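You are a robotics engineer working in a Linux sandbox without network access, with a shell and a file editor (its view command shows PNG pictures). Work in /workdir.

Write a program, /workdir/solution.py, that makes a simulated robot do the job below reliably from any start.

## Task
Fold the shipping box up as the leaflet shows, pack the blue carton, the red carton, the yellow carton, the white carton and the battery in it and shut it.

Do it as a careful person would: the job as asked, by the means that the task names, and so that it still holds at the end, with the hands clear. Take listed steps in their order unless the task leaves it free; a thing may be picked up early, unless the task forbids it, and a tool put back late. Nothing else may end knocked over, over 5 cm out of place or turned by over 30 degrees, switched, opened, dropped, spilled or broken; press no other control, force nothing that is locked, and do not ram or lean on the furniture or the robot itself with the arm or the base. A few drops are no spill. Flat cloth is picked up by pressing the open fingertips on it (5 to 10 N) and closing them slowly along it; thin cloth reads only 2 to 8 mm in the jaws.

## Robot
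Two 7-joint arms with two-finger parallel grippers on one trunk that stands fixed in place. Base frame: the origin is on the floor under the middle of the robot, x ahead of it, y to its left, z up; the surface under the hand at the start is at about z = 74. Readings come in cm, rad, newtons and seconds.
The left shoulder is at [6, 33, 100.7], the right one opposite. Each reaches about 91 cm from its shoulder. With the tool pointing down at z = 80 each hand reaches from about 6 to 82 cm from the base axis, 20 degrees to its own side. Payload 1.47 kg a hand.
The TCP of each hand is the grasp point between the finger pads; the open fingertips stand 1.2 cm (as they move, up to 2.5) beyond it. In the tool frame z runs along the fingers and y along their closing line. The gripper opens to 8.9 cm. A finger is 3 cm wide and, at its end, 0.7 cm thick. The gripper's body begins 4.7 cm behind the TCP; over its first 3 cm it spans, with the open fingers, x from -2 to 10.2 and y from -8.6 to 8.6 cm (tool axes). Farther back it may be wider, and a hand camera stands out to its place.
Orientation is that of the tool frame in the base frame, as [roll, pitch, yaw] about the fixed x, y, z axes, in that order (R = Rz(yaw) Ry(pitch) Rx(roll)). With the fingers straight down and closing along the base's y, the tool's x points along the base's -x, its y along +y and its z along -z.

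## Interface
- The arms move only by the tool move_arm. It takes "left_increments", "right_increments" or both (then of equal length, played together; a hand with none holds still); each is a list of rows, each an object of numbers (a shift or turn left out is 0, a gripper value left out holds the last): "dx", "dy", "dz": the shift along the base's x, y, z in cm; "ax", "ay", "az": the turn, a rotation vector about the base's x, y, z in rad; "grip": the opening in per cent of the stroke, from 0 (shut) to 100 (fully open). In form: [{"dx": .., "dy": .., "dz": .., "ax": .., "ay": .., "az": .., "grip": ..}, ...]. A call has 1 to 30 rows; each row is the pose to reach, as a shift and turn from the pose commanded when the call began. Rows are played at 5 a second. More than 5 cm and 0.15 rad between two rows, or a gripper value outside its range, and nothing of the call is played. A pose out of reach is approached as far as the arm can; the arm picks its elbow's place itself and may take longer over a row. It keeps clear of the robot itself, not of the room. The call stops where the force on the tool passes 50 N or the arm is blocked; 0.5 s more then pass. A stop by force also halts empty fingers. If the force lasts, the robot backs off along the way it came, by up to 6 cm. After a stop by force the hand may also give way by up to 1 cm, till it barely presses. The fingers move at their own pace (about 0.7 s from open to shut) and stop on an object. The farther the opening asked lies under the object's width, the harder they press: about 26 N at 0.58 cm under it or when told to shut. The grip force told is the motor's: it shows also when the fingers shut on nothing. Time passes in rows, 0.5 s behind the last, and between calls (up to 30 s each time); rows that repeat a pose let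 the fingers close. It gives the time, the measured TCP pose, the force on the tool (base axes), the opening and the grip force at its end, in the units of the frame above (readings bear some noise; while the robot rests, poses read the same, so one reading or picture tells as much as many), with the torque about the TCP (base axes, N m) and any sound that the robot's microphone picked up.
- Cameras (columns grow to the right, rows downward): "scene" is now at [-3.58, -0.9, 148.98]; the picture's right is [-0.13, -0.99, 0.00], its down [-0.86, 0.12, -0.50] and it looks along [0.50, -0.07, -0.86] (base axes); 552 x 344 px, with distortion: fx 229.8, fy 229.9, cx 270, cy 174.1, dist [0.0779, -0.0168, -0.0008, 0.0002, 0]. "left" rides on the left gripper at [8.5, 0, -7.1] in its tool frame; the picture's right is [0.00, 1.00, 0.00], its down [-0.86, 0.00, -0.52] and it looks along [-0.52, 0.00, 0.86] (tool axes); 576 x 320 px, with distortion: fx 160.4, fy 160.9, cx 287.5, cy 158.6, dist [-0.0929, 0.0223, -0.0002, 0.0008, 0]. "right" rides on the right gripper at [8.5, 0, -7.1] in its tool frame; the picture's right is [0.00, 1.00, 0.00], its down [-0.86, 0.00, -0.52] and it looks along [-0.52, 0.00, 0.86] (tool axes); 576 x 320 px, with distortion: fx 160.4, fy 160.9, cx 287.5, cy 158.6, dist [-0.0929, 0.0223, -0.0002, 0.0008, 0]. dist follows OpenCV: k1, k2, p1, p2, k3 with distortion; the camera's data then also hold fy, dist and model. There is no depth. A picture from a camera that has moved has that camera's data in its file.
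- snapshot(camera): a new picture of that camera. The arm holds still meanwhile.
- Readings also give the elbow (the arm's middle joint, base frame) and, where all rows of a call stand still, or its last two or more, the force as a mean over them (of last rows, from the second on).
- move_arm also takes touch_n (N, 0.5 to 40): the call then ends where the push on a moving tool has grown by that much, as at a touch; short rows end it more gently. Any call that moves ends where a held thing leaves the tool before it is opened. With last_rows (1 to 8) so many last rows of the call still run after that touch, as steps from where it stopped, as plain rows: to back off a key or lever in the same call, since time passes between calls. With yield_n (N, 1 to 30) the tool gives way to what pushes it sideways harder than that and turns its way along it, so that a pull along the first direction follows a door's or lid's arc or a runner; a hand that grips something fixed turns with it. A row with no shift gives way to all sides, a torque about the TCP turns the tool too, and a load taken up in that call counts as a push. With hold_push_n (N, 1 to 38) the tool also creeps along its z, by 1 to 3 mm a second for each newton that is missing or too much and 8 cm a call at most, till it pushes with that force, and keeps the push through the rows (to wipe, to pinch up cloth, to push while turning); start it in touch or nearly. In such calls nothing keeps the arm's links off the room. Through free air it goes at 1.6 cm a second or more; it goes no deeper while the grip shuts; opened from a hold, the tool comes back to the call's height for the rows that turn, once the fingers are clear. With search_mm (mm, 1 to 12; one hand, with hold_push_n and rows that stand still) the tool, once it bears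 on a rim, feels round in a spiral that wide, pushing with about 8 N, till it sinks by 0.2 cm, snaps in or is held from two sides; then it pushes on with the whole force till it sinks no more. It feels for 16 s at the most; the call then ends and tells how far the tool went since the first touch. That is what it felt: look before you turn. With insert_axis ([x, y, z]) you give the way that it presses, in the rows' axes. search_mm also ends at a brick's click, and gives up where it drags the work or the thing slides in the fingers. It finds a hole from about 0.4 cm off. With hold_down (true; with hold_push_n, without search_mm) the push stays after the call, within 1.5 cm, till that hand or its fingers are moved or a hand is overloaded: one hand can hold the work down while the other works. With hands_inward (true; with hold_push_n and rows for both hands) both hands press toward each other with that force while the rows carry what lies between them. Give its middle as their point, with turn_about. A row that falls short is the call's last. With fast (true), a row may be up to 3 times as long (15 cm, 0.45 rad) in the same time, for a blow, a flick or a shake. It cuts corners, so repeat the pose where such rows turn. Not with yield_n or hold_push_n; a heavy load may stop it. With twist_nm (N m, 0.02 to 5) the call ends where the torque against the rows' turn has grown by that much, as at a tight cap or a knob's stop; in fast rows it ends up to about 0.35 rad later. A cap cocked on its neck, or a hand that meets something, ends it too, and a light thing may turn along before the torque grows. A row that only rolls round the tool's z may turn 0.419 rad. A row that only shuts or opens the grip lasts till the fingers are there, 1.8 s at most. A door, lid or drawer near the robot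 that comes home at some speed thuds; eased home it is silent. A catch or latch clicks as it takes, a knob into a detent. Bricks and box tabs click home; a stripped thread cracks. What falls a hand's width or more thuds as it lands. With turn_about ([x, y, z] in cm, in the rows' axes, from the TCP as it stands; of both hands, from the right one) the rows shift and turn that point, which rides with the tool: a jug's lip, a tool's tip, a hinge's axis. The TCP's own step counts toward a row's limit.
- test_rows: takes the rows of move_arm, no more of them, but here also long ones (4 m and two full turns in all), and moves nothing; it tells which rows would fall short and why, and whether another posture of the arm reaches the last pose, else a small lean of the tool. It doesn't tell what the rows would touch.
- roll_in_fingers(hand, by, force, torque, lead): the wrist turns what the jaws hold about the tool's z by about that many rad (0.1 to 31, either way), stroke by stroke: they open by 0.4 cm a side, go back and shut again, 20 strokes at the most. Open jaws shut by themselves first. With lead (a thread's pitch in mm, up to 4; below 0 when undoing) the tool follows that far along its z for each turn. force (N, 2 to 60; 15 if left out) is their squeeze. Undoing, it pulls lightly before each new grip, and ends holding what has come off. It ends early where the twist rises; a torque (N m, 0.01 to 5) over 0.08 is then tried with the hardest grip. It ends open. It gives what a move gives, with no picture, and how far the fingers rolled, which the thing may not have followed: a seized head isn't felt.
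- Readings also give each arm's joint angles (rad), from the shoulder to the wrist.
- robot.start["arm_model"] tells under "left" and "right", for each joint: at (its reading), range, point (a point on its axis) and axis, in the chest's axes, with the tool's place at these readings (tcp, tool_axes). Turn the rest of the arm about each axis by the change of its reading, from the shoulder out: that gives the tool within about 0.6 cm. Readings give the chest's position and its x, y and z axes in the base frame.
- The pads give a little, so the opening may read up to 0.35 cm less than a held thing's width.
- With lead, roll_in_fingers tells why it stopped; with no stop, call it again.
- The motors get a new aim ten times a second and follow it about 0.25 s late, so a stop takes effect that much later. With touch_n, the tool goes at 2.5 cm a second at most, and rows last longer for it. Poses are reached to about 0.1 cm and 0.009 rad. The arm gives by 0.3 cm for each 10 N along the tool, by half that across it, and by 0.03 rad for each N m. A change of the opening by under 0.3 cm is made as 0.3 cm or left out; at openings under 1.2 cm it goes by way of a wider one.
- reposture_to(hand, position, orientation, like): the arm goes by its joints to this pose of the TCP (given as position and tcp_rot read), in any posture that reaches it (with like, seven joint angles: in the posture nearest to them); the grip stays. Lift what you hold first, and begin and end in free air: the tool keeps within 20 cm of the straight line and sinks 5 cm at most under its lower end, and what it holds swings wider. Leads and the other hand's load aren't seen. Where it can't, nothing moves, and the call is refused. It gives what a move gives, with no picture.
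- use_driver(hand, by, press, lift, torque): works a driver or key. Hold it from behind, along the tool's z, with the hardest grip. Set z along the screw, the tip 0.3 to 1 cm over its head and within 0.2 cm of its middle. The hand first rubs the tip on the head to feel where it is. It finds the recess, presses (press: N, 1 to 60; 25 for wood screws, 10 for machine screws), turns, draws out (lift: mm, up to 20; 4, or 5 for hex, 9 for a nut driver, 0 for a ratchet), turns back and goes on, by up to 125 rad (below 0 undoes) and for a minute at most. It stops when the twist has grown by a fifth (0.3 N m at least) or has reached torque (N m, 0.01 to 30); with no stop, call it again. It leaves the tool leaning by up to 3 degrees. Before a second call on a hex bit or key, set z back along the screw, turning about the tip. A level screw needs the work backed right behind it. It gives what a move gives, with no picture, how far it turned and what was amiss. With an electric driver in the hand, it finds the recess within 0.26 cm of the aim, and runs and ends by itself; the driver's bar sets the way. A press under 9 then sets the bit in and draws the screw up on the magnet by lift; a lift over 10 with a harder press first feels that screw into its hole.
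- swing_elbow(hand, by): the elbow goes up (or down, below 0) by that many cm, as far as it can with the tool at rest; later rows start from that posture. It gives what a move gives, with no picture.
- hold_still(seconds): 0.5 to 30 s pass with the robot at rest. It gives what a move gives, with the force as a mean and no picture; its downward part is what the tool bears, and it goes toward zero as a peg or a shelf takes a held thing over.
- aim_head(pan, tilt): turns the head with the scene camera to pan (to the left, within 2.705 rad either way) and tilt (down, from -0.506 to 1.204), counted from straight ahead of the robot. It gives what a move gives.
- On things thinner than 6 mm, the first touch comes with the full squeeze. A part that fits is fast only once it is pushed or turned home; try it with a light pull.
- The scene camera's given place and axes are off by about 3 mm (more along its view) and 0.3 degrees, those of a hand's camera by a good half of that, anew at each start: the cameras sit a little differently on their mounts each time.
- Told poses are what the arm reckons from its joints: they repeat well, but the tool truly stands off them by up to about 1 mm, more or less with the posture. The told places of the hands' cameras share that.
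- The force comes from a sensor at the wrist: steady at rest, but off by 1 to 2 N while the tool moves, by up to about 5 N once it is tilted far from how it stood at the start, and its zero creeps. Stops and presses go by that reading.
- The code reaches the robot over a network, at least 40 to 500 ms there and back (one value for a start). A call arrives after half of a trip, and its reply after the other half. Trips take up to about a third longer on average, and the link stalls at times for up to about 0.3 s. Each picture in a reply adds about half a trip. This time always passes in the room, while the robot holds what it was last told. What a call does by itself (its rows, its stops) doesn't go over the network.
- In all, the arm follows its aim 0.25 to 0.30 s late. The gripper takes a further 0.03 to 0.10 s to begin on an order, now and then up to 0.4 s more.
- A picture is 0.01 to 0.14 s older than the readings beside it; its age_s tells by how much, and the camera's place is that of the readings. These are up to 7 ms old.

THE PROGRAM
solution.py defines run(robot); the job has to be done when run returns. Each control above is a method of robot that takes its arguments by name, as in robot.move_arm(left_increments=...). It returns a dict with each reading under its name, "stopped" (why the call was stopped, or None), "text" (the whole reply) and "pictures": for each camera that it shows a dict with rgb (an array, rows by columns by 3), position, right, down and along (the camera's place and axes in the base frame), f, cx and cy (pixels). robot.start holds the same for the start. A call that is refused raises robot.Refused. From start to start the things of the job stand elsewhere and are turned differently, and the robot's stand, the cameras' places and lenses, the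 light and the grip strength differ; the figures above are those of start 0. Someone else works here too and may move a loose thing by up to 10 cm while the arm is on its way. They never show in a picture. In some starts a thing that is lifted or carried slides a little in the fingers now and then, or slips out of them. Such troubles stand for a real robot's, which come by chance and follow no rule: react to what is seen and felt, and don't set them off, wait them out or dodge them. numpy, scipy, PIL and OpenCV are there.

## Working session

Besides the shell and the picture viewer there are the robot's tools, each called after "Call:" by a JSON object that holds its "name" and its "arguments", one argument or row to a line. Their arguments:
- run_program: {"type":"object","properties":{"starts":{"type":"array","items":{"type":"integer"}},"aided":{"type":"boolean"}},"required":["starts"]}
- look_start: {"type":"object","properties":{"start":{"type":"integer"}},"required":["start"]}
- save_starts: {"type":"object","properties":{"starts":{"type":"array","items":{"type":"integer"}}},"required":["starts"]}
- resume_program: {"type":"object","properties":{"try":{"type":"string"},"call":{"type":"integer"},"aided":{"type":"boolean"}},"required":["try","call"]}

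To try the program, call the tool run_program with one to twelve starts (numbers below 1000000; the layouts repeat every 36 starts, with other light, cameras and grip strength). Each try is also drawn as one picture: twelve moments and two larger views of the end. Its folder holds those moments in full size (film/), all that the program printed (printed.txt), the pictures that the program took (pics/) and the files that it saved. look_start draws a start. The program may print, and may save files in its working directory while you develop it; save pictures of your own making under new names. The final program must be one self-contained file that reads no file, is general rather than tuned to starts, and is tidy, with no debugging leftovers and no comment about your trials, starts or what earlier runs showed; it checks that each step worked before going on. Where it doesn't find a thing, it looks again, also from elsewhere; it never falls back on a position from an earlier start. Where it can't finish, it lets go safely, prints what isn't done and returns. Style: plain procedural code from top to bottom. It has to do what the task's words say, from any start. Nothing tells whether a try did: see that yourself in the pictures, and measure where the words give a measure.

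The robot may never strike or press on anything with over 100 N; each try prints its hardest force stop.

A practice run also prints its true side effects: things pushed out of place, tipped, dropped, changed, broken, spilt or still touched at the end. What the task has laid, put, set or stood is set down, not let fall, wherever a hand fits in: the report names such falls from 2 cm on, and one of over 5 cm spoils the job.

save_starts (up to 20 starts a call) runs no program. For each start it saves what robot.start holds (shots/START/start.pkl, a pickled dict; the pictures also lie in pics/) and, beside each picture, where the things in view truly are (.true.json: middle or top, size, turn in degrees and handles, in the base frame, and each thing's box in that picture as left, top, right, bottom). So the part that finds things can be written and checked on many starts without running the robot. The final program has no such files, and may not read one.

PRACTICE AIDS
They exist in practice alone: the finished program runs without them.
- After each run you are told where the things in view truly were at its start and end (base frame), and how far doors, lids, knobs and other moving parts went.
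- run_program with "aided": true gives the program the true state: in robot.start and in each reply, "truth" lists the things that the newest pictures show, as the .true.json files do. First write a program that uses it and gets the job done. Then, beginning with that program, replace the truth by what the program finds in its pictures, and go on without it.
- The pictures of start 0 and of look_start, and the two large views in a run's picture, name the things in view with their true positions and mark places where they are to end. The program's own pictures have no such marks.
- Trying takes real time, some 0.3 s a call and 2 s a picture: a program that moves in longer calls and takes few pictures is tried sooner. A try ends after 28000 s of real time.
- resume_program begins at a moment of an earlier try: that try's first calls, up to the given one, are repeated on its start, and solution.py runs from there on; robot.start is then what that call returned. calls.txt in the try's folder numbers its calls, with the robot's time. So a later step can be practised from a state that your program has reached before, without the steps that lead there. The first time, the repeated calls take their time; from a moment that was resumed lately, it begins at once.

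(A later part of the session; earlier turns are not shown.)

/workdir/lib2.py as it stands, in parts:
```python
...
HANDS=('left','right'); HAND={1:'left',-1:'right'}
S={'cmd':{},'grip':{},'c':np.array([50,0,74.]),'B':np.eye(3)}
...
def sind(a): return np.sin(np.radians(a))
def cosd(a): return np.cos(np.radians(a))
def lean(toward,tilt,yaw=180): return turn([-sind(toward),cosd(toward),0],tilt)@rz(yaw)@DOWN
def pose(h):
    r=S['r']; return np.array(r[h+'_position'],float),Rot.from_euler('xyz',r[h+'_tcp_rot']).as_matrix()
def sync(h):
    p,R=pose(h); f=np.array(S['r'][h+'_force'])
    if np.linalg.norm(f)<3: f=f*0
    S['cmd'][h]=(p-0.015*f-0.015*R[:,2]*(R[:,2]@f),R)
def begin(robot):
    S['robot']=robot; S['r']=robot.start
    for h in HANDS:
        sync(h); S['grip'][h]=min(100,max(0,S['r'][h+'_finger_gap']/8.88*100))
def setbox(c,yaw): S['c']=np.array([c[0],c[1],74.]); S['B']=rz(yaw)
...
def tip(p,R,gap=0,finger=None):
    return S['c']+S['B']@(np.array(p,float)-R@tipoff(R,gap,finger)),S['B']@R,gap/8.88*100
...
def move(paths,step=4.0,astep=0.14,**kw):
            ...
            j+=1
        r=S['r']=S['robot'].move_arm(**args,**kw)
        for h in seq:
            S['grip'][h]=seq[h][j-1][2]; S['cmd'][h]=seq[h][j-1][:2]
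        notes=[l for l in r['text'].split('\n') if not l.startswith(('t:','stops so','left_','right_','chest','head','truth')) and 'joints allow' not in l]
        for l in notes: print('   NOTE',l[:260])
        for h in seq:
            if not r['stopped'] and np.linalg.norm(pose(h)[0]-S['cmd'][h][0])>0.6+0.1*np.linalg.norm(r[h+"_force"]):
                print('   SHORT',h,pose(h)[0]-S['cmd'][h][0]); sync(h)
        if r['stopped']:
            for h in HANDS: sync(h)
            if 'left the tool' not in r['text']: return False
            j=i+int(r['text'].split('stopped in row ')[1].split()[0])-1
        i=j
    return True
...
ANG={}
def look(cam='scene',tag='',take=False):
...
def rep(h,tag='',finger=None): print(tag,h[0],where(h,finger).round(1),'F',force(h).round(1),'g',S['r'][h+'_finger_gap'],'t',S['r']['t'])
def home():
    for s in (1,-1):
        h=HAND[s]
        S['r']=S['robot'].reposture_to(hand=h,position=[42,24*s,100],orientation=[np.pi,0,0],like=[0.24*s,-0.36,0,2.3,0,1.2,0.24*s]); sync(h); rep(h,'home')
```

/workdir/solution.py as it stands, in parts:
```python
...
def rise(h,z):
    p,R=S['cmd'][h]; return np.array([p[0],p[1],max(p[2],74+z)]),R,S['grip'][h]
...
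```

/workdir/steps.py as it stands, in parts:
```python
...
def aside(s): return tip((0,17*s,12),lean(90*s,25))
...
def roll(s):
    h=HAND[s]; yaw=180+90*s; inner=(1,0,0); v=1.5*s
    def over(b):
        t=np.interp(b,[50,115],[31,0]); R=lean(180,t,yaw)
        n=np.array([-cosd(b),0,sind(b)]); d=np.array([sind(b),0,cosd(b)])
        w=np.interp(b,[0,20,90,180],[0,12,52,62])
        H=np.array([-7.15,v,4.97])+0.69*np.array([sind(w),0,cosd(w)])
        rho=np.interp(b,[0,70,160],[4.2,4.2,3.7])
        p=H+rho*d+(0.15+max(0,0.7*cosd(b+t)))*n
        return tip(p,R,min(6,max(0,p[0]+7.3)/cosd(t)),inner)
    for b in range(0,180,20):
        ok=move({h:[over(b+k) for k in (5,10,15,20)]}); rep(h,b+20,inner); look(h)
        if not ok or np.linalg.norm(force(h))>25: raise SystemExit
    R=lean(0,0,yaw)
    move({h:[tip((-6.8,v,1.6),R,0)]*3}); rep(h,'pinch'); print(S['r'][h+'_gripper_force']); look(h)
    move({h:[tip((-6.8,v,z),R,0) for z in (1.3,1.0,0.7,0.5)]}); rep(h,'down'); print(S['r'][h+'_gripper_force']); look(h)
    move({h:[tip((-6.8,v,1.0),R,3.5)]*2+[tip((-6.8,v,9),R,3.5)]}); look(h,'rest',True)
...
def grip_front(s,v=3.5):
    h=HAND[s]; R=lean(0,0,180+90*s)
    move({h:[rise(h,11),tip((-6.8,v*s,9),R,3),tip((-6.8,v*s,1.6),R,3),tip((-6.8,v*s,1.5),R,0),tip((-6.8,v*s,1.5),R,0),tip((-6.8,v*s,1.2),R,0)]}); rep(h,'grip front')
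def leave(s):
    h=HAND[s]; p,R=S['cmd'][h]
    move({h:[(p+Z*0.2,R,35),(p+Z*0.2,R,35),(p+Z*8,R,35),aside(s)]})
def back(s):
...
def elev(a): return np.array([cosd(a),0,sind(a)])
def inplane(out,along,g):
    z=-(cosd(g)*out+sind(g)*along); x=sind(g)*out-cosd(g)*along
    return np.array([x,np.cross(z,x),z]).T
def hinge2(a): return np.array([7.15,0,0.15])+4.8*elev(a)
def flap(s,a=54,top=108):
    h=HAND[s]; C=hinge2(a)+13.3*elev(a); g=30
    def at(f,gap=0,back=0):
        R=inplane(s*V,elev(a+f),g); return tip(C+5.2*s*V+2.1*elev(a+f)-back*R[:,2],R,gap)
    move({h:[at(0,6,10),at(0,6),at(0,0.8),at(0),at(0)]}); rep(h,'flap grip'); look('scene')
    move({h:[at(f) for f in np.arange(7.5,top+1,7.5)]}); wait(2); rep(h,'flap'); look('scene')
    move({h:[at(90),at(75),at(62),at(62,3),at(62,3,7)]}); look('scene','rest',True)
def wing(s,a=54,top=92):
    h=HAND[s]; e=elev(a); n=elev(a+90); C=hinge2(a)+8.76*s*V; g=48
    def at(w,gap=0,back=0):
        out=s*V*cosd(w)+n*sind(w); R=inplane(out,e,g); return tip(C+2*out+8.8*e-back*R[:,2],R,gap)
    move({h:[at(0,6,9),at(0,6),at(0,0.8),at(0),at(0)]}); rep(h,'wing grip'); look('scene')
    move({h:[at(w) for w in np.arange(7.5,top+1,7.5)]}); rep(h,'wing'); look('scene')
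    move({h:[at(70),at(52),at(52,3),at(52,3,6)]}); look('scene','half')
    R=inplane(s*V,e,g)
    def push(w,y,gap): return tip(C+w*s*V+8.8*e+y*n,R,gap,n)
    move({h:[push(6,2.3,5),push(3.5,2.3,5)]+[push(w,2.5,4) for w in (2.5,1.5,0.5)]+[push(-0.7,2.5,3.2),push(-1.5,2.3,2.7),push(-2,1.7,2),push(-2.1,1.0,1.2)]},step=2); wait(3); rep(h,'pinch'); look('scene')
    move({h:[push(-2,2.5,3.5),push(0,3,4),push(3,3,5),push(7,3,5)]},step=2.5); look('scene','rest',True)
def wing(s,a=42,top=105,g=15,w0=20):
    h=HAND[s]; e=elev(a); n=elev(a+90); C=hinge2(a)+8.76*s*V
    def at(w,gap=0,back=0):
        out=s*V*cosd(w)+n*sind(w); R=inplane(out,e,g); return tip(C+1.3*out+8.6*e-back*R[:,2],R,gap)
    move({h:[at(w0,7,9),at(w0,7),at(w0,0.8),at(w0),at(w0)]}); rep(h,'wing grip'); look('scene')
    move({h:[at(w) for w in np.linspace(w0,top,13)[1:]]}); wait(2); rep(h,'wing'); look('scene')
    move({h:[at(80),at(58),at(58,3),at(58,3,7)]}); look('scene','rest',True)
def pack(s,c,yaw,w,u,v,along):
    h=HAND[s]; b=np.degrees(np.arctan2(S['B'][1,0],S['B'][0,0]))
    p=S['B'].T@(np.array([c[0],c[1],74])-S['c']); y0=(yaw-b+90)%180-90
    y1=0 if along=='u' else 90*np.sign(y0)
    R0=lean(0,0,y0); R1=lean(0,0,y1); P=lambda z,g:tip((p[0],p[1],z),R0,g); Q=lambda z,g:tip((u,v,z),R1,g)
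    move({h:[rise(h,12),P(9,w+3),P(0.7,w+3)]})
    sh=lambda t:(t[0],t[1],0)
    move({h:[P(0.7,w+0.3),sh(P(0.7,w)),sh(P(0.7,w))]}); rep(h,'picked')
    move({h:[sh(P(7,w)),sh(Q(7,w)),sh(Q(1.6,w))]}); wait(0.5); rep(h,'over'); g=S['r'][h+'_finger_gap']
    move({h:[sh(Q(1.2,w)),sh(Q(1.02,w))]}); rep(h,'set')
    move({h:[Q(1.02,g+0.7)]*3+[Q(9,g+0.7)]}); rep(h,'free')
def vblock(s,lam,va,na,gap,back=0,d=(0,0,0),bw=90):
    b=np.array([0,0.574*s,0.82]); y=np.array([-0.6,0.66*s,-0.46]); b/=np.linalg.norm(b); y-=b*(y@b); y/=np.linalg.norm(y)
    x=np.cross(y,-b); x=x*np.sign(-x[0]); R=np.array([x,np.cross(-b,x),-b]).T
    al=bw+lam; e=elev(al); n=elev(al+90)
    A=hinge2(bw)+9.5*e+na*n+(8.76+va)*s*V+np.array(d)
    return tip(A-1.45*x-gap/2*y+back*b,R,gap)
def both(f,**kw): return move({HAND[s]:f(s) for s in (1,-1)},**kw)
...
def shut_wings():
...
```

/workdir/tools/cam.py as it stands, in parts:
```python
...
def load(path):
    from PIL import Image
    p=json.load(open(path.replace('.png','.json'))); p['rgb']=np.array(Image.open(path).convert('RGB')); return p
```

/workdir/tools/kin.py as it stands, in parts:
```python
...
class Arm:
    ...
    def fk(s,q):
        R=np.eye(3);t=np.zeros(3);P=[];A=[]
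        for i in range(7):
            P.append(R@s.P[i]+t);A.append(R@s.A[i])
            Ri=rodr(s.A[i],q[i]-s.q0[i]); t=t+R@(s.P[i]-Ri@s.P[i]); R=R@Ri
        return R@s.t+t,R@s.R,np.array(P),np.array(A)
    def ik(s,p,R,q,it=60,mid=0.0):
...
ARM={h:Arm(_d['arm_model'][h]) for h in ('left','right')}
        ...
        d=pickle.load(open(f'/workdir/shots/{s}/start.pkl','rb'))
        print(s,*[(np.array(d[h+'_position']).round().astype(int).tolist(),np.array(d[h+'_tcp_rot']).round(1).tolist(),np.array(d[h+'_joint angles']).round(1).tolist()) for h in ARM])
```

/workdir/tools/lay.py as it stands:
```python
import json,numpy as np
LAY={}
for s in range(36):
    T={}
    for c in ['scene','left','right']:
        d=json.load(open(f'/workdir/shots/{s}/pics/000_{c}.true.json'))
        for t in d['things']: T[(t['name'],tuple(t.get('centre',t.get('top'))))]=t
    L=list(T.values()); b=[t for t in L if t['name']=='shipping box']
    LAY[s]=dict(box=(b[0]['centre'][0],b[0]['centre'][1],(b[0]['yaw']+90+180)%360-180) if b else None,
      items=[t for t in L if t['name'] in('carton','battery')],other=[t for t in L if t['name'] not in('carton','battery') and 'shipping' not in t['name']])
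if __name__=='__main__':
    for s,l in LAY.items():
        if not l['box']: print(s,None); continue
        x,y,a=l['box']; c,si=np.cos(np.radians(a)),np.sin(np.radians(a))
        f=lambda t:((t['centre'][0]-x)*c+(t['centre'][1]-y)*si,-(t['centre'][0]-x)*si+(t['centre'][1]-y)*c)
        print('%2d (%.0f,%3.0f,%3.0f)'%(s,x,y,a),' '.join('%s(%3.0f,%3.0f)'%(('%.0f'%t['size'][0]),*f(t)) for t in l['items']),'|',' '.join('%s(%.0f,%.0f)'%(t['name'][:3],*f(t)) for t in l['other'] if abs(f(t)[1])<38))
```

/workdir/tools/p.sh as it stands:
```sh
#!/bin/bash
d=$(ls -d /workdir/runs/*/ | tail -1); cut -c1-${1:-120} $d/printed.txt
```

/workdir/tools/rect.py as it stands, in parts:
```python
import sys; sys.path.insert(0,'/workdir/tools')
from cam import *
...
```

```bash
cd /workdir; cat > tools/fake.py <<'EOF'
"""Kinematic stand-in for the robot: min-norm IK, capsule clearances."""
import sys; sys.path.insert(0,'/workdir/tools')
import numpy as np, pickle
from kin import ARM, Rot
from lay import LAY
def spheres(h,q,gap):
    t,R,P,A=ARM[h].fk(q); x,y,z=R.T; out=[]
    def cap(a,b,r,n,k):
        for s in np.linspace(0,1,n): out.append((*(a+(b-a)*s),r,k))
    f0=P[4]-24*A[4]
    cap(P[1],P[3],6.2,6,0); cap(P[3],f0,5.5,3,1); cap(f0,P[4],4.8,6,2)
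    w=P[6]-9.7*z
    cap(P[5],w,5.0,3,3); cap(w,t-9*z,4.4,6,4)
    k=np.interp(gap,[0,4.4,8.9],[5.3,7,8.6])
    cap(t-6.5*z-(k-2)*y,t-6.5*z+(k-2)*y,2.2,5,5)
    cap(t-8*z+9.2*x-3*y,t-8*z+9.2*x+3*y,2.2,3,6); cap(t-9*z+6*x,t-9*z+6*x,2,1,6); cap(t-9*z-4*x,t-9*z-4*x,2,1,6)
    for s in (1,-1): cap(t+1.2*z+s*(gap/2+0.3)*y,t-3*z+s*(gap/2+1.2)*y,1.0,3,7)
    return np.array(out)
NAMES=['upper','elbow','fore','wrist','tool','knuckle','cam','finger']
class Fake:
    class Refused(Exception): pass
    def __init__(s,start,verbose=True):
        s.start=pickle.load(open(f'/workdir/shots/{start}/start.pkl','rb')); s.v=verbose
        s.q={h:np.array(s.start[h+'_joint angles']) for h in ARM}; s.g={h:8.88 for h in ARM}; s.t=0
        s.cmd={h:ARM[h].fk(s.q[h])[:2] for h in ARM}; s.tag=''; s.stats={}
        s.obs=[t for t in LAY[start]['other'] if 'size' in t and 'centre' in t]
        s.start.update(s.reply())
    def note(s,k,v,info=''):
        d=s.stats.setdefault(s.tag,{})
        if k not in d or v<d[k][0]: d[k]=(v,info)
    def check(s):
        sp={h:spheres(h,s.q[h],s.g[h]) for h in ARM}; a,b=sp['left'],sp['right']
        D=np.linalg.norm(a[:,None,:3]-b[None,:,:3],axis=2)-a[:,None,3]-b[None,:,3]; i,j=np.unravel_index(D.argmin(),D.shape)
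        s.note('arms',D[i,j],NAMES[int(a[i,4])]+'/'+NAMES[int(b[j,4])])
        for h,a in sp.items():
            m=a[a[:,4]<7]; z=m[:,2]-m[:,3]-74; s.note('table',z.min(),h[0]+NAMES[int(m[z.argmin(),4])])
            for o in s.obs:
                r=np.maximum(0,np.hypot(a[:,0]-o['centre'][0],a[:,1]-o['centre'][1])-o['size'][0]/2)
                d=np.hypot(r,np.maximum(0,a[:,2]-o['foot_top_z'][1]))-a[:,3]; s.note('obs',d.min(),h[0]+NAMES[int(a[d.argmin(),4])]+':'+o['name'][:3])
            mg=np.minimum(s.q[h]-ARM[h].lo,ARM[h].hi-s.q[h]); s.note('joint',mg.min(),h[0]+str(mg.argmin()+1))
            P=ARM[h].fk(s.q[h])[2]; s.note('stretch',70.1-np.linalg.norm(P[5]-P[1])-5.2,h[0])
    def reply(s,text=''):
        r={'stopped':None,'text':text,'t':round(s.t,1),'pictures':{},'truth':[]}
        for h in ARM:
            t,R,P,A=ARM[h].fk(s.q[h])
            r.update({h+'_position':t,h+'_tcp_rot':Rot.from_matrix(R).as_euler('xyz'),h+'_force':[0,0,0],h+'_ft_torque':[0,0,0],h+'_finger_gap':round(s.g[h],2),h+'_gripper_force':0,h+'_joint angles':list(s.q[h]),h+'_elbow':P[3]})
        return r
    def move_arm(s,left_increments=None,right_increments=None,**kw):
        rows={h:r for h,r in (('left',left_increments),('right',right_increments)) if r}
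        base=dict(s.cmd); n=len(next(iter(rows.values()))); assert n<=30
        for i in range(n):
            for h,rr in rows.items():
                r=rr[i]; p=base[h][0]+[r.get(k,0) for k in ('dx','dy','dz')]; R=Rot.from_rotvec([r.get(k,0) for k in ('ax','ay','az')]).as_matrix()@base[h][1]
                assert np.linalg.norm(p-s.cmd[h][0])<=5.001 and Rot.from_matrix(R@s.cmd[h][1].T).magnitude()<=0.4191,(s.tag,p,s.cmd[h][0])
                q0=s.q[h]; s.q[h],e1,e2=ARM[h].ik(p,R,q0,it=25); s.cmd[h]=(p,R)
                s.note('short',-max(e1,e2*10),h[0]); s.note('jump',-np.abs(s.q[h]-q0).max(),h[0]+str(np.abs(s.q[h]-q0).argmax()+1))
                if 'grip' in r: s.g[h]=r['grip']*0.0888
            s.check()
        s.t+=0.2*n+0.9
        return s.reply()
    def reposture_to(s,hand,position,orientation,like=None):
        R=Rot.from_euler('xyz',orientation).as_matrix(); q0=s.q[hand]
        q,e1,e2=ARM[hand].ik(np.array(position,float),R,q0 if like is None else like,it=150)
        s.note('short',-max(e1,e2*10),hand[0]+'P')
        for k in np.linspace(0,1,8): s.q[hand]=q0+(q-q0)*k; s.check()
        s.cmd[hand]=(np.array(position,float),R); s.t+=1+np.abs(q-q0).max()
        return s.reply()
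    def hold_still(s,seconds): s.t+=seconds+0.4; return s.reply()
    def snapshot(s,camera): s.t+=0.4; return s.reply()
    def aim_head(s,pan,tilt): s.t+=1.5; return s.reply()
    def report(s,lim=None):
        lim=lim or dict(arms=1e9,table=1e9,obs=1e9,joint=1e9,stretch=1e9,short=1e9,jump=1e9); out=[]
        for tag,d in s.stats.items():
            x=['%s %.2f %s'%(k,*d[k]) for k in lim if k in d and d[k][0]<lim[k]]
            if x: out.append('%-12s'%tag+' | '.join(x))
        return out
EOF
python3 - <<'EOF'
s=open('/workdir/steps.py').read()
s=s.replace("x=sind(g)*out-cosd(g)*along\n","x=(sind(g)*out-cosd(g)*along)*flip\n").replace("def inplane(out,along,g):","def inplane(out,along,g,flip=1):")
i=s.rindex('def wing(')
s=s[:i]+s[i:].replace("inplane(out,e,g)","inplane(out,e,g,-1)").replace("y0=(yaw-b+90)%180-90","y0=(yaw-b+90)%180+90").replace("y1=0 if along=='u' else 90*np.sign(y0)","y1=180 if along=='u' else 180+90*np.sign(y0-180)").replace("np.sign(-x[0])","np.sign(x[0])").replace("A-1.45*x","A+1.45*x")
open('/workdir/steps.py','w').write(s)
EOF
cat > exp.py <<'EOF'
ITEMS=[(-1,(63.1,-27.7),95,3,0.3,-5.4,'u'),(1,(39.1,17.5),117,3,0.3,5.4,'u'),(-1,(50.7,-27.2),-70,2.4,0.85,0,'v'),(1,(50.8,23.1),-21,2.7,-3.0,0,'v'),(1,(65.8,28.1),-55,2.6,4.65,0,'v')]
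def tag(t): S['robot'].tag=t; print('==',t)
def run(robot):
  try:
    begin(robot); setbox((44.0,-6.2),-5.7); S['grip']['left']=0
    if hasattr(robot,'stats'): home(); grip_front(1); move({'right':aside(-1)})
    tag('back'); back(-1); a=ANG.get('back wall',42); tag('flap'); flap(-1,a,112); tag('wingR'); wing(-1,a)
    tag('swap'); move({'right':tip((4,-20,18),lean(-90,25,180))}); leave(1); grip_front(-1); look('scene')
    tag('wingL'); move({'left':tip((8,22,20),lean(90,35,180))}); wing(1,a)
    tag('leave'); move({'left':tip((2,22,16),lean(0,0))})
    p,R=S['cmd']['right']; move({'right':[(p,R,35),(p,R,35),(p+Z*8,R,35),tip((2,-22,16),lean(0,0))]}); look('scene','packing',True)
    for s,c,yaw,w,u,v,al in ITEMS:
        tag('pack%s'%w); pack(s,c,yaw,w,u,v,al); move({HAND[s]:tip((2,22*s,14),lean(0,0))})
    look('scene','packed',True)
    tag('shut'); shut_wings()
  except SystemExit: pass
EOF
cat lib2.py steps.py exp.py > solution.py
cat > tools/dry.py <<'EOF'
import sys,io,contextlib; sys.path.insert(0,'/workdir/tools'); sys.path.insert(0,'/workdir')
from fake import *
import solution
r=Fake(26); b=io.StringIO()
with contextlib.redirect_stdout(b): solution.run(r)
print('\n'.join(r.report())); print(r.t)
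EOF
time python3 tools/dry.py
```

```text
            arms 4.70 elbow/finger | table 2.96 lelbow | obs 15.23 lfinger:pol | joint 0.45 r7 | stretch 15.75 r | short -0.00 rP | jump -0.21 l7
back        arms 8.78 elbow/finger | table -0.40 lelbow | obs 21.19 lcam:pol | joint 0.00 l7 | stretch 16.30 r | short -0.03 r | jump -0.45 l1
flap        arms 12.91 elbow/cam | table 2.74 lelbow | obs 21.24 lcam:pol | joint 0.56 r4 | stretch 0.10 r | short -0.02 r | jump -0.31 r4
wingR       arms 2.44 wrist/wrist | table 2.74 lelbow | obs 21.24 lcam:pol | joint 0.70 l7 | stretch 17.88 r | short -0.02 r | jump -0.52 r7
swap        arms 11.16 elbow/finger | table 2.74 lelbow | obs 15.46 lknuckle:pol | joint 0.40 r7 | stretch 24.16 l | short -0.01 r | jump -0.39 r5
wingL       arms 0.55 wrist/wrist | table 2.22 lelbow | obs 16.00 lelbow:pol | joint 0.40 r7 | stretch 12.46 l | short -0.03 l | jump -0.33 l7
leave       arms 16.19 knuckle/wrist | table 7.95 rknuckle | obs 17.93 lfinger:pol | joint 0.40 r7 | stretch 23.43 l | short -0.01 r | jump -0.41 r5
pack3       arms 11.56 elbow/cam | table 0.10 lelbow | obs 7.96 lcam:pol | joint 0.53 l4 | stretch 14.21 r | short -0.02 r | jump -0.18 r7
pack2.4     arms 10.75 knuckle/cam | table 7.19 rknuckle | obs 17.13 lfinger:pol | joint 0.42 r7 | stretch 24.04 r | short -0.02 r | jump -0.23 r7
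pack2.7     arms 4.35 elbow/knuckle | table 1.48 lelbow | obs 7.73 lcam:pol | joint 0.70 r4 | stretch 19.17 l | short -0.02 l | jump -0.12 l7
pack2.6     arms 4.53 elbow/cam | table 5.30 lelbow | obs 16.58 lfinger:pol | joint 0.70 r4 | stretch 11.68 l | short -0.04 l | jump -0.19 l7
shut        arms 11.59 finger/finger | table 7.23 lelbow | obs 15.97 lknuckle:pol | joint 0.58 r4 | stretch 7.70 l | short -0.03 l | jump -0.15 r6
193.19802651286727
real	0m1.967s
user	0m1.696s
sys	0m0.099s
```

```bash
cd /workdir; python3 - <<'EOF'
import sys; sys.path.insert(0,'tools'); sys.path.insert(0,'.')
from fake import *
import solution as P
r=Fake(26); P.begin(r); P.setbox((44.0,-6.2),-5.7); P.home(); print(r.q)
P.move({'left':P.rise('left',11)}); print(r.q)
P.grip_front(1); print(r.q)
EOF
grep -n "grip_front\|def run" -A1 runs/034_start26/solution.py | tail -20
```

```text
home l [-5.  29.9 24.8] F [0. 0. 0.] g 8.88 t 3.6
home r [ -0.2 -17.9  24.8] F [0. 0. 0.] g 8.88 t 7.4
{'left': array([ 0.24, -0.35,  0.  ,  2.3 ,  0.  ,  1.2 ,  0.24]), 'right': array([-0.08, -0.37,  0.29,  2.3 ,  0.11,  1.2 ,  0.15])}
   NOTE 
{'left': array([ 0.24, -0.35,  0.  ,  2.3 ,  0.  ,  1.2 ,  0.24]), 'right': array([-0.08, -0.37,  0.29,  2.3 ,  0.11,  1.2 ,  0.15])}
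   NOTE 
grip front l [-6.8  3.5  1.2] F [0. 0. 0.] g 0.0 t 13.0
{'left': array([ 0.42,  0.36,  0.41,  2.23, -0.25,  0.6 ,  2.49]), 'right': array([-0.08, -0.37,  0.29,  2.3 ,  0.11,  1.2 ,  0.15])}
168:def grip_front(s,v=3.5):
169-    h=HAND[s]; R=lean(0,0,180+90*s)
--
184:def run(robot):
185-  try:
--
187:    away(1); grip_front(-1); ear(1,1); away(1); leave(-1)
188:    grip_front(1); ear(-1,1); back(-1); look('scene')
189-  except SystemExit: pass
```

```bash
cd /workdir; sed -i 's/f0=P\[4\]-24\*A\[4\]/f0=P[4]-24*A[4]*np.sign(A[4]@(P[4]-P[3]))/' tools/fake.py; sed -i 's/like=\[0.24\*s,-0.36,0,2.3,0,1.2,0.24\*s\]/like=[0.24,-0.36,0,2.3,0,1.2,0.24]/' lib2.py; cat lib2.py steps.py exp.py > solution.py; python3 tools/dry.py
```

```text
            arms 8.79 wrist/knuckle | table 7.95 lknuckle | obs 15.23 lfinger:pol | joint 0.45 r7 | stretch 15.75 r | short -0.00 r | jump -0.21 l7
back        arms 15.09 cam/finger | table 4.13 rknuckle | obs 21.19 lcam:pol | joint 0.00 l7 | stretch 16.05 r | short -0.02 r | jump -0.45 l1
flap        arms 17.56 tool/cam | table 6.75 rcam | obs 21.24 lcam:pol | joint 0.54 r4 | stretch 0.08 r | short -0.02 r | jump -0.31 r4
wingR       arms 0.58 wrist/wrist | table 6.61 rknuckle | obs 21.24 lcam:pol | joint 0.70 l7 | stretch 17.68 r | short -0.03 r | jump -0.46 r7
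swap        arms 14.41 knuckle/cam | table 7.95 rknuckle | obs 15.46 lknuckle:pol | joint 0.54 r4 | stretch 24.16 l | short -0.01 r | jump -0.27 r7
wingL       arms 0.55 wrist/wrist | table 6.61 lknuckle | obs 16.42 lknuckle:pol | joint 0.59 r7 | stretch 12.46 l | short -0.03 l | jump -0.33 l7
leave       arms 16.19 knuckle/wrist | table 7.95 rknuckle | obs 17.93 lfinger:pol | joint 0.59 r7 | stretch 23.43 l | short -0.01 r | jump -0.27 l7
pack3       arms 16.79 knuckle/knuckle | table 7.08 lknuckle | obs 7.96 lcam:pol | joint 0.53 l4 | stretch 14.32 r | short -0.02 l | jump -0.16 l7
pack2.4     arms 10.75 knuckle/cam | table 7.19 rknuckle | obs 17.13 lfinger:pol | joint 0.59 r7 | stretch 24.18 l | short -0.02 r | jump -0.19 r7
pack2.7     arms 5.91 cam/knuckle | table 7.14 lknuckle | obs 7.73 lcam:pol | joint 0.70 r4 | stretch 19.17 l | short -0.02 l | jump -0.12 l7
pack2.6     arms 5.72 cam/knuckle | table 7.16 lknuckle | obs 16.58 lfinger:pol | joint 0.70 r4 | stretch 11.68 l | short -0.04 l | jump -0.19 l7
shut        arms 11.59 finger/finger | table 9.53 lcam | obs 15.97 lknuckle:pol | joint 0.57 r4 | stretch 7.70 l | short -0.03 r | jump -0.14 l5
193.29548609299007
```

```bash
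cd /workdir; cat >> steps.py <<'EOF'
def grip_front2(s,v=3.5):
    h=HAND[s]; R=lean(90*s,22,180-90*s)
    move({h:[rise(h,11),tip((-6.8,v*s+2.5*s,9),R,3),tip((-6.8,v*s,2.0),R,3),tip((-6.8,v*s,1.9),R,0),tip((-6.8,v*s,1.9),R,0),tip((-6.8,v*s,1.7),R,0)]}); rep(h,'grip front')
EOF
sed -i 's/wing(-1,a)/wing(-1,a,102,28)/; s/leave(1); grip_front(-1)/leave(1); grip_front2(-1)/' exp.py;  cat lib2.py steps.py exp.py > solution.py; python3 tools/dry.py
```

```text
            arms 8.79 wrist/knuckle | table 7.95 lknuckle | obs 15.23 lfinger:pol | joint 0.45 r7 | stretch 15.75 r | short -0.00 r | jump -0.21 l7
back        arms 15.09 cam/finger | table 4.13 rknuckle | obs 21.19 lcam:pol | joint 0.00 l7 | stretch 16.05 r | short -0.02 r | jump -0.45 l1
flap        arms 17.56 tool/cam | table 6.75 rcam | obs 21.24 lcam:pol | joint 0.54 r4 | stretch 0.08 r | short -0.02 r | jump -0.31 r4
wingR       arms 5.88 wrist/wrist | table 7.61 rknuckle | obs 21.24 lcam:pol | joint 0.70 l7 | stretch 12.56 r | short -0.02 r | jump -0.27 r7
swap        arms 13.46 finger/cam | table 7.80 rknuckle | obs 15.46 lknuckle:pol | joint 0.41 r4 | stretch 24.16 l | short -0.04 r | jump -0.36 r5
wingL       arms 8.54 cam/cam | table 6.61 lknuckle | obs 16.42 lknuckle:pol | joint 0.51 r4 | stretch 12.46 l | short -0.03 l | jump -0.33 l7
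leave       arms 14.25 knuckle/cam | table 7.80 rknuckle | obs 17.93 lfinger:pol | joint 0.44 r4 | stretch 23.43 l | short -0.02 r | jump -0.40 r5
pack3       arms 16.79 knuckle/knuckle | table 7.08 lknuckle | obs 7.96 lcam:pol | joint 0.53 l4 | stretch 14.27 r | short -0.02 l | jump -0.16 l7
pack2.4     arms 10.75 knuckle/cam | table 7.19 rknuckle | obs 17.13 lfinger:pol | joint 0.70 r4 | stretch 24.18 l | short -0.02 r | jump -0.17 r7
pack2.7     arms 5.91 cam/knuckle | table 7.14 lknuckle | obs 7.73 lcam:pol | joint 0.70 r4 | stretch 19.17 l | short -0.02 l | jump -0.12 l7
pack2.6     arms 5.72 cam/knuckle | table 7.16 lknuckle | obs 16.58 lfinger:pol | joint 0.70 r4 | stretch 11.68 l | short -0.04 l | jump -0.19 l7
shut        arms 11.59 finger/finger | table 9.53 lcam | obs 15.97 lknuckle:pol | joint 0.56 r4 | stretch 7.70 l | short -0.03 l | jump -0.15 r5
193.0954860929901
```

```bash
cd /workdir; python3 - <<'EOF'
s=open('lib2.py').read()
s=s.replace("print('   SHORT',h,pose(h)[0]-S['cmd'][h][0]); sync(h)","print('   SHORT',h,pose(h)[0]-S['cmd'][h][0]); sync(h)\n        if 'out of reach' in r['text']: print({h:r[h+'_joint angles'] for h in HANDS}); raise SystemExit")
s=s.replace("if 'left the tool' not in r['text']: return False","if 'passed its limit' in r['text']: raise SystemExit\n            if 'left the tool' not in r['text']: return False")
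open('lib2.py','w').write(s)
EOF
cat lib2.py steps.py exp.py > solution.py
```

```text
(no output)
```

Call:
{"name": "resume_program", "arguments": {
  "try": "034_start26",
  "call": 118,
  "aided": true
}}

```text
start 26: the program ran to its end; ended at 284 s after 14 calls; force stops 1, the hardest at 50 N; side effects: order box right dust is still touched; picture: runs/038_start26/film.png
truly, at the start (base frame, cm): shipping box middle [42.8, -6.5, 74.1], turned -95.0 degrees; carton middle [63.1, -27.7, 75.0], turned 95.0 degrees; shipping box inside top [42.9, -6.5, 74.3], turned -95.0 degrees; carton middle [39.1, 17.5, 75.0], turned 117.0 degrees; carton middle [50.7, -27.2, 74.9], turned -70.0 degrees; carton middle [50.8, 23.1, 75.0], turned -21.0 degrees; battery middle [65.8, 28.1, 74.8], turned -55.0 degrees; polish bottle middle [39.2, 32.0, 78.4], turned -90.0 degrees; shipping box right back ear middle [51.3, -18.9, 74.1], turned to 0.0 degrees (shut 90.0, open 0.0); duster middle [54.8, 36.1, 76.0], its own corners [[48.4, 43.3, 76.8], [53.5, 35.3, 74.1], [51.8, 30.9, 75.9], [60.0, 44.0, 74.1]], 26% lying open; shipping box right lid wing middle [60.7, -18.6, 74.1], turned to 0.0 degrees (shut 90.0, open 0.0); oil bottle middle [39.2, 38.5, 77.8], turned -90.0 degrees; shipping box left side middle [43.8, 5.0, 74.1], turned to 0.0 degrees (shut 90.0, open 0.0); shipping box left back ear middle [53.3, 4.1, 74.1], turned to 0.0 degrees (shut 90.0, open 0.0); shipping box right side middle [41.8, -18.1, 74.1], turned to 0.0 degrees (shut 90.0, open 0.0); pick tin middle [32.2, 35.5, 75.4], turned -90.0 degrees
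truly, at the end (base frame, cm): shipping box middle [40.9, 14.6, 76.4], turned -156.0 degrees; carton middle [63.1, -27.7, 75.0], turned 95.0 degrees; shipping box inside top [40.9, 14.5, 76.5], turned -156.0 degrees; carton middle [49.8, -27.1, 74.9], turned -69.0 degrees; battery middle [65.8, 28.1, 74.8], turned -55.0 degrees; shipping box right lid wing middle [39.1, -6.9, 74.6], turned to 0.1 degrees (shut 90.0, open 0.0); shipping box right back ear middle [37.6, 5.8, 78.1], turned to 94.6 degrees (shut 90.0, open 0.0); shipping box back wall middle [44.8, 5.9, 75.9], turned to -3.3 degrees (shut 90.0, open 0.0); shipping box lid middle [48.5, -2.3, 75.2], turned to 1.7 degrees (shut 90.0, open 0.0); shipping box right side middle [32.5, 10.8, 78.3], turned to 90.8 degrees (shut 90.0, open 0.0); shipping box lid flap middle [52.1, -10.1, 74.7], turned to 0.9 degrees (shut 90.0, open 0.0); shipping box left back ear middle [49.3, 11.1, 78.9], turned to 95.6 degrees (shut 90.0, open 0.0); shipping box left lid wing middle [58.2, 1.7, 75.8], turned to 0.0 degrees (shut 90.0, open 0.0); shipping box inner wall middle [38.1, 20.4, 79.1], turned to 91.0 degrees (shut 90.0, open 0.0); shipping box wall top middle [37.9, 20.6, 81.5], turned to 88.1 degrees (shut 90.0, open 0.0); shipping box front wall middle [37.8, 21.0, 79.1], turned to 89.4 degrees (shut 90.0, open 0.0)
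truly, parts that move: shipping box right back ear turns from 90 (shut) to 0 (open) degrees: 0 at the start, 0 to 96.3 on the way, 94.6 at the end; shipping box right lid wing turns from 90 (shut) to 0 (open) degrees: 0 at the start, -1.2 to 0.1 on the way, 0.1 at the end; shipping box left side turns from 90 (shut) to 0 (open) degrees: 0 at the start, 0 to 91.3 on the way, 91.2 at the end; shipping box left back ear turns from 90 (shut) to 0 (open) degrees: 0 at the start, 0 to 96.5 on the way, 95.6 at the end; shipping box right side turns from 90 (shut) to 0 (open) degrees: 0 at the start, 0 to 90.9 on the way, 90.8 at the end; shipping box wall top turns from 90 (shut) to 0 (open) degrees: 91.6 at the start, 88.1 to 91.6 on the way, 88.1 at the end; shipping box front wall turns from 90 (shut) to 0 (open) degrees: 89.5 at the start, 89.4 to 89.5 on the way, 89.4 at the end; shipping box inner wall turns from 90 (shut) to 0 (open) degrees: 89 at the start, 89 to 91 on the way, 91 at the end
home l [-4.9 29.9 23.6] F [ 2.9  0.9 -0.8] g 1.92 t 250.6
home r [ -0.3 -17.9  23.6] F [-0.8  0.3 -0.2] g 3.97 t 253.4
   NOTE heard: thud
grip front l [-6.8  3.4  1.1] F [ 0.1 -0.6  0.5] g 0.0 t 258.7
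   NOTE stopped in row 1 (left hand): the held thing left the tool; the commanded pose is now the measured one
== back
down r [ 16.8 -10.5   5.4] F [-0.1  0.7  0.1] g 0.0 t 267.5
 l [-6.8  3.3  1.2] F [-0.1 -0.1 -0.1] g 0.0 t 267.5
up r [  7.4 -10.5   9.4] F [0.2 0.2 0.1] g 0.0 t 275.1
 l [-6.8  3.4  1.1] F [ 0.  -0.2  0.1] g 0.0 t 275.1
  box[40.9, 14.6, 76.4] -66/4  : bw=-3.3 iw=91.0 lbe=95.6 rbe=94.6 rs=90.8 wt=88.1
  box[40.9, 14.6, 76.4] -66/4  rest: bw=-3.3 iw=91.0 lbe=95.6 rbe=94.6 rs=90.8 wt=88.1
== flap
   NOTE right hand out of reach, approached as far as the arm can: row 17 (row 17: joint 5, 7 at its end (1 is at the shoulder); short by 0.8 cm and 0.105 rad)
   NOTE stopped in row 17 (right hand): the force on the tool passed its limit at 50 N (the readings are from after the stop); the commanded pose is now the measured one
{'left': [0.707, 0.325, 0.129, 2.251, -0.079, 0.553, 2.334], 'right': [1.197, 1.318, -1.066, 2.765, 2.805, 2.187, -3.025]}
```

```bash
cd /workdir; sed -i "s/hasattr(robot,'stats')/type(robot).__name__=='Fake'/" exp.py; cat lib2.py steps.py exp.py > solution.py
```

```text
(no output)
```

Call:
{"name": "resume_program", "arguments": {
  "try": "034_start26",
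  "call": 118,
  "aided": true
}}

```text
start 26: the program ran to its end; ended at 453 s after 91 calls; force stops 0; side effects: none; picture: runs/039_start26/film.png
truly, at the start (base frame, cm): shipping box middle [42.8, -6.5, 74.1], turned -95.0 degrees; carton middle [63.1, -27.7, 75.0], turned 95.0 degrees; shipping box inside top [42.9, -6.5, 74.3], turned -95.0 degrees; carton middle [39.1, 17.5, 75.0], turned 117.0 degrees; carton middle [50.7, -27.2, 74.9], turned -70.0 degrees; carton middle [50.8, 23.1, 75.0], turned -21.0 degrees; battery middle [65.8, 28.1, 74.8], turned -55.0 degrees; polish bottle middle [39.2, 32.0, 78.4], turned -90.0 degrees; shipping box right back ear middle [51.3, -18.9, 74.1], turned to 0.0 degrees (shut 90.0, open 0.0); duster middle [54.8, 36.1, 76.0], its own corners [[48.4, 43.3, 76.8], [53.5, 35.3, 74.1], [51.8, 30.9, 75.9], [60.0, 44.0, 74.1]], 26% lying open; shipping box right lid wing middle [60.7, -18.6, 74.1], turned to 0.0 degrees (shut 90.0, open 0.0); oil bottle middle [39.2, 38.5, 77.8], turned -90.0 degrees; shipping box left side middle [43.8, 5.0, 74.1], turned to 0.0 degrees (shut 90.0, open 0.0); shipping box left back ear middle [53.3, 4.1, 74.1], turned to 0.0 degrees (shut 90.0, open 0.0); shipping box right side middle [41.8, -18.1, 74.1], turned to 0.0 degrees (shut 90.0, open 0.0); pick tin middle [32.2, 35.5, 75.4], turned -90.0 degrees
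truly, at the end (base frame, cm): shipping box middle [26.1, 10.0, 76.2], turned -115.0 degrees; carton middle [43.6, -12.4, 75.0], turned -177.0 degrees; shipping box inside top [26.3, 9.9, 76.3], turned -115.0 degrees; carton middle [41.9, -0.5, 75.4], turned 175.0 degrees; carton middle [44.4, -5.3, 75.4], turned -102.0 degrees; carton middle [41.1, -5.7, 75.9], turned -96.0 degrees; battery middle [47.8, -6.2, 75.7], turned -99.0 degrees; shipping box right side middle [22.9, 1.4, 78.5], turned to 90.6 degrees (shut 90.0, open 0.0); shipping box left side middle [30.6, 17.9, 78.5], turned to 90.5 degrees (shut 90.0, open 0.0); polish bottle middle [39.2, 32.0, 78.4], turned -90.0 degrees; shipping box right back ear middle [29.7, 1.2, 76.6], turned to 95.3 degrees (shut 90.0, open 0.0); shipping box left back ear middle [35.1, 12.9, 76.6], turned to 95.9 degrees (shut 90.0, open 0.0); shipping box wall top middle [21.4, 12.1, 82.8], turned to 88.3 degrees (shut 90.0, open 0.0); pick tin middle [32.2, 35.5, 75.4], turned -90.0 degrees; shipping box inner wall middle [21.1, 12.3, 80.4], turned to 90.9 degrees (shut 90.0, open 0.0); shipping box front wall middle [20.5, 12.6, 80.6], turned to 89.4 degrees (shut 90.0, open 0.0)
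truly, parts that move: shipping box right back ear turns from 90 (shut) to 0 (open) degrees: 0 at the start, 0 to 96.3 on the way, 95.3 at the end; shipping box right lid wing turns from 90 (shut) to 0 (open) degrees: 0 at the start, 0 to 101.7 on the way, 27 at the end; shipping box left side turns from 90 (shut) to 0 (open) degrees: 0 at the start, 0 to 91.3 on the way, 90.5 at the end; shipping box left back ear turns from 90 (shut) to 0 (open) degrees: 0 at the start, 0 to 96.5 on the way, 95.9 at the end; shipping box right side turns from 90 (shut) to 0 (open) degrees: 0 at the start, 0 to 90.9 on the way, 90.6 at the end; shipping box wall top turns from 90 (shut) to 0 (open) degrees: 91.6 at the start, 88.3 to 91.6 on the way, 88.3 at the end; shipping box front wall turns from 90 (shut) to 0 (open) degrees: 89.5 at the start, 89.4 to 90.5 on the way, 89.4 at the end; shipping box inner wall turns from 90 (shut) to 0 (open) degrees: 89 at the start, 89 to 90.9 on the way, 90.9 at the end
 7.4] g 2.62 t 403.6
free l [-3.2  0.1  9. ] F [-0.4  0.1  0. ] g 3.36 t 406.7
== pack2.6
picked l [18.  36.3  0.7] F [ 0.1  0.  -0.4] g 2.59 t 415.6
over l [4.5 0.1 1.6] F [-0.1 -0.   0.1] g 2.59 t 421.4
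set l [4.4 0.1 1. ] F [-0.2 -0.4  0.4] g 2.59 t 422.7
free l [4.5 0.1 9. ] F [ 0.  -0.1 -0.3] g 3.33 t 425.1
  box[26.9, 9.6, 78.0] -25/33  packed: bw=32.9 flap=17.6 lbe=95.9 llw=58.0 ls=90.5 wt=88.3
== shut
behind l [21.  10.2  8. ] F [ 0.3 -0.3  0. ] g 3.04 t 432.2
behind r [ 21.3 -10.2   8.1] F [-0.5  0.5 -0.5] g 3.04 t 432.2
  box[26.9, 9.6, 78.0] -25/33  behind: bw=32.9 flap=17.6 lbe=95.9 llw=58.0 ls=90.5 rbe=95.3 rlw=27.0 rs=90.6
raised l [ 7.3 10.3 14.6] F [ 0.4 -0.3  0. ] g 3.04 t 435.9
raised r [  7.7 -10.2  14.6] F [-0.2  0.1 -0.4] g 3.04 t 435.9
  box[26.9, 9.6, 78.0] -25/33  raised: fw=89.4 iw=90.9 lbe=95.9 llw=58.0 ls=90.5 rbe=95.3 rlw=27.0 rs=90.6 wt=88.3
wings l [ 6.6  7.7 14.8] F [ 0.  -0.3 -0.2] g 4.16 t 438.1
wings r [ 6.9 -7.7 14.8] F [-0.7 -0.1 -0.3] g 4.19 t 438.1
  box[26.9, 9.6, 78.0] -25/33  wings: bw=32.9 fw=89.4 iw=90.9 lbe=95.9 llw=58.0 ls=90.5 rbe=95.3 rlw=27.0 rs=90.6 wt=88.3
lid 20 l [ 3.8  7.7 13.3] F [ 0.  -0.5 -0.2] g 4.16 t 440.1
lid 20 r [ 4.  -7.7 13.2] F [-0.7  0.5 -0.3] g 4.19 t 440.1
  box[26.9, 9.6, 78.0] -25/33  lid 20: bw=32.9 fw=89.4 iw=90.9 lbe=95.9 llw=58.0 ls=90.5 rbe=95.3 rs=90.6 wt=88.3
lid 38 l [ 1.4  7.7 11.2] F [ 0.  -0.3 -0.2] g 4.16 t 442.2
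lid 38 r [ 1.7 -7.7 11.2] F [-0.6  0.1 -0.3] g 4.19 t 442.2
  box[26.9, 9.6, 78.0] -25/33  lid 38: bw=32.7 fw=89.4 iw=90.9 lbe=95.9 ls=90.5 rbe=95.3 rs=90.6 wt=88.3
lid 50 l [0.2 7.8 9.7] F [ 0.3 -0.4  0. ] g 4.16 t 446.4
lid 50 r [ 0.6 -7.7  9.9] F [-0.2  0.2 -0.2] g 4.19 t 446.4
  box[26.4, 9.8, 77.0] -25/23  lid 50: bw=23.7 fw=89.4 iw=90.9 lbe=95.9 ls=90.5 rbe=95.3 rs=90.6 wt=88.3
lid 62 l [-0.6  7.7  7.7] F [ 0.  -0.5  0.4] g 4.16 t 448.2
lid 62 r [-0.  -7.7  8.1] F [-0.6  0.5 -0.1] g 4.19 t 448.2
  box[26.0, 10.0, 75.5] -25/11  lid 62: bw=12.4 fw=89.4 iw=90.9 lbe=95.9 ls=90.5 rbe=95.3 rs=90.6 wt=88.3
   SHORT right [ 0.42 -0.05  0.56]
eased l [-0.6  9.2  7.7] F [ 0.2 -0.2 -0.3] g 4.16 t 449.8
eased r [-0.1 -9.1  8.2] F [-0.2  0.5 -0.2] g 4.19 t 449.8
  box[26.1, 10.0, 76.2] -25/17  eased: bw=17.7 fw=89.4 iw=90.9 lbe=95.9 ls=90.5 rbe=95.3 rs=90.6 wt=88.3
off l [-0.5 14.9 15.9] F [ 0.7 -0.2  0.2] g 4.16 t 452.3
off r [ -0.4 -14.9  15.9] F [-0.2  0.  -0.4] g 4.19 t 452.3
  box[26.1, 10.0, 76.2] -25/17  off: fw=89.4 iw=90.9 lbe=95.9 ls=90.5 rbe=95.3 rs=90.6 wt=88.3
```

```bash
cd /workdir; tools/p.sh 200 | head -62
```

```text
== back
down r [ 16.8 -10.5   5.4] F [ 0.7 -0.4 -1.7] g 0.0 t 253.5
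 l [-6.9  3.5  1.5] F [-0.5  0.8  5.3] g 0.96 t 253.5
up r [  7.5 -10.5   9.5] F [ 2.6 -0.8  0.9] g 0.0 t 261.0
 l [-7.   3.5  1.5] F [-0.6  0.4  6.1] g 0.96 t 261.0
  box[43.8, -6.3, 74.2] -7/0  : bw=90.7 fw=89.8 iw=89.1 l=9.0 lbe=96.5 ls=91.2 rbe=96.1 rlw=3.5 rs=90.8 wt=91.5
  box[43.9, -6.2, 74.2] -6/0  rest: bw=43.0 fw=89.5 iw=89.1 lbe=96.5 ls=91.2 rbe=96.1 rs=90.8 wt=91.5
== flap
flap grip r [22.  -5.2 13.9] F [1.6 0.4 1.6] g 0.29 t 271.1
  box[43.9, -6.2, 74.1] -6/0  : bw=42.6 fw=89.5 iw=89.1 lbe=96.5 ls=91.2 rs=90.8 wt=91.5
flap r [18.5 -5.2 13.4] F [-0.5  0.3 -0. ] g 0.29 t 278.3
  box[44.0, -6.2, 74.1] -6/0  : flap=112.2 fw=89.5 iw=89.1 lbe=96.5 ls=91.2 rbe=96.1 rs=90.8 wt=91.5
  box[43.9, -6.1, 74.2] -6/0  rest: bw=41.8 flap=63.1 fw=89.5 iw=89.1 lbe=96.5 ls=91.2 rbe=96.1 rs=90.8 wt=91.5
== wingR
wing grip r [16.7 -9.9  9.6] F [-1.5  0.7 -0.1] g 0.29 t 289.2
  box[43.9, -6.2, 74.2] -6/1  : flap=63.0 fw=90.0 iw=89.2 lbe=96.5 ls=91.2 rbe=96.1 rlw=18.9 rs=90.8 wt=91.5
wing r [16.2 -8.5 10.2] F [-0.5 -0.7 -0.7] g 0.32 t 296.0
  box[43.9, -6.1, 74.2] -6/0  : flap=63.0 fw=89.7 iw=89.2 l=-2.2 lbe=96.5 ls=91.2 rbe=96.1 rlw=101.6 rs=90.8 wt=91.4
  box[43.9, -6.2, 74.1] -6/0  rest: bw=42.7 flap=63.0 fw=89.5 iw=89.2 lbe=96.5 ls=91.2 rbe=96.1 rlw=57.0 rs=90.7 wt=91.4
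== swap
grip front r [-6.8 -3.5  1.9] F [-1.7 -2.3  7.8] g 0.96 t 311.9
  box[44.0, -6.2, 74.1] -6/0  : bw=41.6 fw=89.5 iw=90.7 lbe=96.4 ls=91.1 rbe=96.1 rlw=57.0 rs=90.7 wt=89.9
== wingL
wing grip l [16.5 10.   9.5] F [-0.9 -1.   0.2] g 0.29 t 318.4
  box[44.0, -6.1, 74.2] -6/0  : flap=62.9 fw=89.5 iw=90.7 lbe=96.4 llw=19.3 rbe=96.0 rs=90.7 wt=89.9
wing l [16.   8.5 10.2] F [1.9 0.8 1.8] g 0.29 t 326.0
  box[44.0, -6.1, 74.1] -6/0  : bw=43.7 flap=62.9 fw=89.5 iw=90.7 lbe=96.4 llw=104.7 rbe=96.0 rs=90.7 wt=89.9
  box[44.0, -6.1, 74.1] -6/0  rest: bw=42.2 flap=62.9 fw=89.5 iw=90.7 llw=59.2 ls=91.1 rbe=96.0 rs=90.7 wt=89.9
== leave
  box[44.0, -6.1, 74.1] -6/0  packing: lbe=96.4 llw=59.2 ls=91.1 rbe=96.0 rlw=57.0 rs=90.7 wt=88.3
== pack3
picked r [ 21.3 -19.5   0.7] F [-0.3 -0.3 -0.3] g 3.01 t 347.1
over r [ 0.3 -5.4  1.6] F [-0.3  0.  -0.9] g 3.01 t 352.1
set r [ 0.3 -5.4  1. ] F [-0.4  0.3 -1. ] g 3.01 t 353.4
free r [ 0.4 -5.4  9. ] F [-0.5 -0.3 -0.1] g 3.71 t 355.9
== pack3
picked l [-7.4 23.   0.6] F [-0.   0.3 -0.5] g 3.01 t 363.6
over l [0.2 5.4 1.5] F [-0.2 -0.  -1.3] g 3.01 t 368.3
set l [0.1 5.4 1. ] F [-0.2 -0.1 -1.6] g 3.01 t 369.6
free l [0.1 5.5 8.8] F [-0.5  0.1 -0.9] g 3.71 t 372.1
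== pack2.4
picked r [  8.9 -20.3   0.6] F [-0.1  0.2 -0.2] g 2.4 t 379.8
over r [1.  0.  1.7] F [-0.5 -0.5  3.4] g 2.4 t 384.1
set r [1.1 0.  1.4] F [ 0.8 -1.4  7.4] g 2.4 t 385.3
free r [ 0.9 -0.1  9. ] F [-0.8  0.5  0.1] g 3.07 t 389.1
== pack2.7
picked l [ 3.6 29.7  0.6] F [ 0.1  0.  -0.4] g 2.62 t 397.2
over l [-3.1 -0.1  1.6] F [-0.5 -0.3  2.8] g 2.62 t 402.3
set l [-3.1 -0.1  1.3] F [-2.9  1.4  7.4] g 2.62 t 403.6
free l [-3.2  0.1  9. ] F [-0.4  0.1  0. ] g 3.36 t 406.7
== pack2.6
picked l [18.  36.3  0.7] F [ 0.1  0.  -0.4] g 2.59 t 415.6
over l [4.5 0.1 1.6] F [-0.1 -0.   0.1] g 2.59 t 421.4
set l [4.4 0.1 1. ] F [-0.2 -0.4  0.4] g 2.59 t 422.7
free l [4.5 0.1 9. ] F [ 0.  -0.1 -0.3] g 3.33 t 425.1
  box[26.9, 9.6, 78.0] -25/33  packed: bw=32.9 flap=17.6 lbe=95.9 llw=58.0 ls=90.5 wt=88.3
== shut
behind l [21.  10.2  8. ] F [ 0.3 -0.3  0. ] g 3.04 t 432.2
behind r [ 21.3 -10.2   8.1] F [-0.5  0.5 -0.5] g 3.04 t 432.2
  box[26.9, 9.6, 78.0] -25/33  behind: bw=32.9 flap=17.6 lbe=95.9 llw=58.0 ls=90.5 rbe=95.3 rlw=27.0 rs=90.6
raised l [ 7.3 10.3 14.6] F [ 0.4 -0.3  0. ] g 3.04 t 435.9
raised r [  7.7 -10.2  14.6] F [-0.2  0.1 -0.4] g 3.04 t 435.9
```

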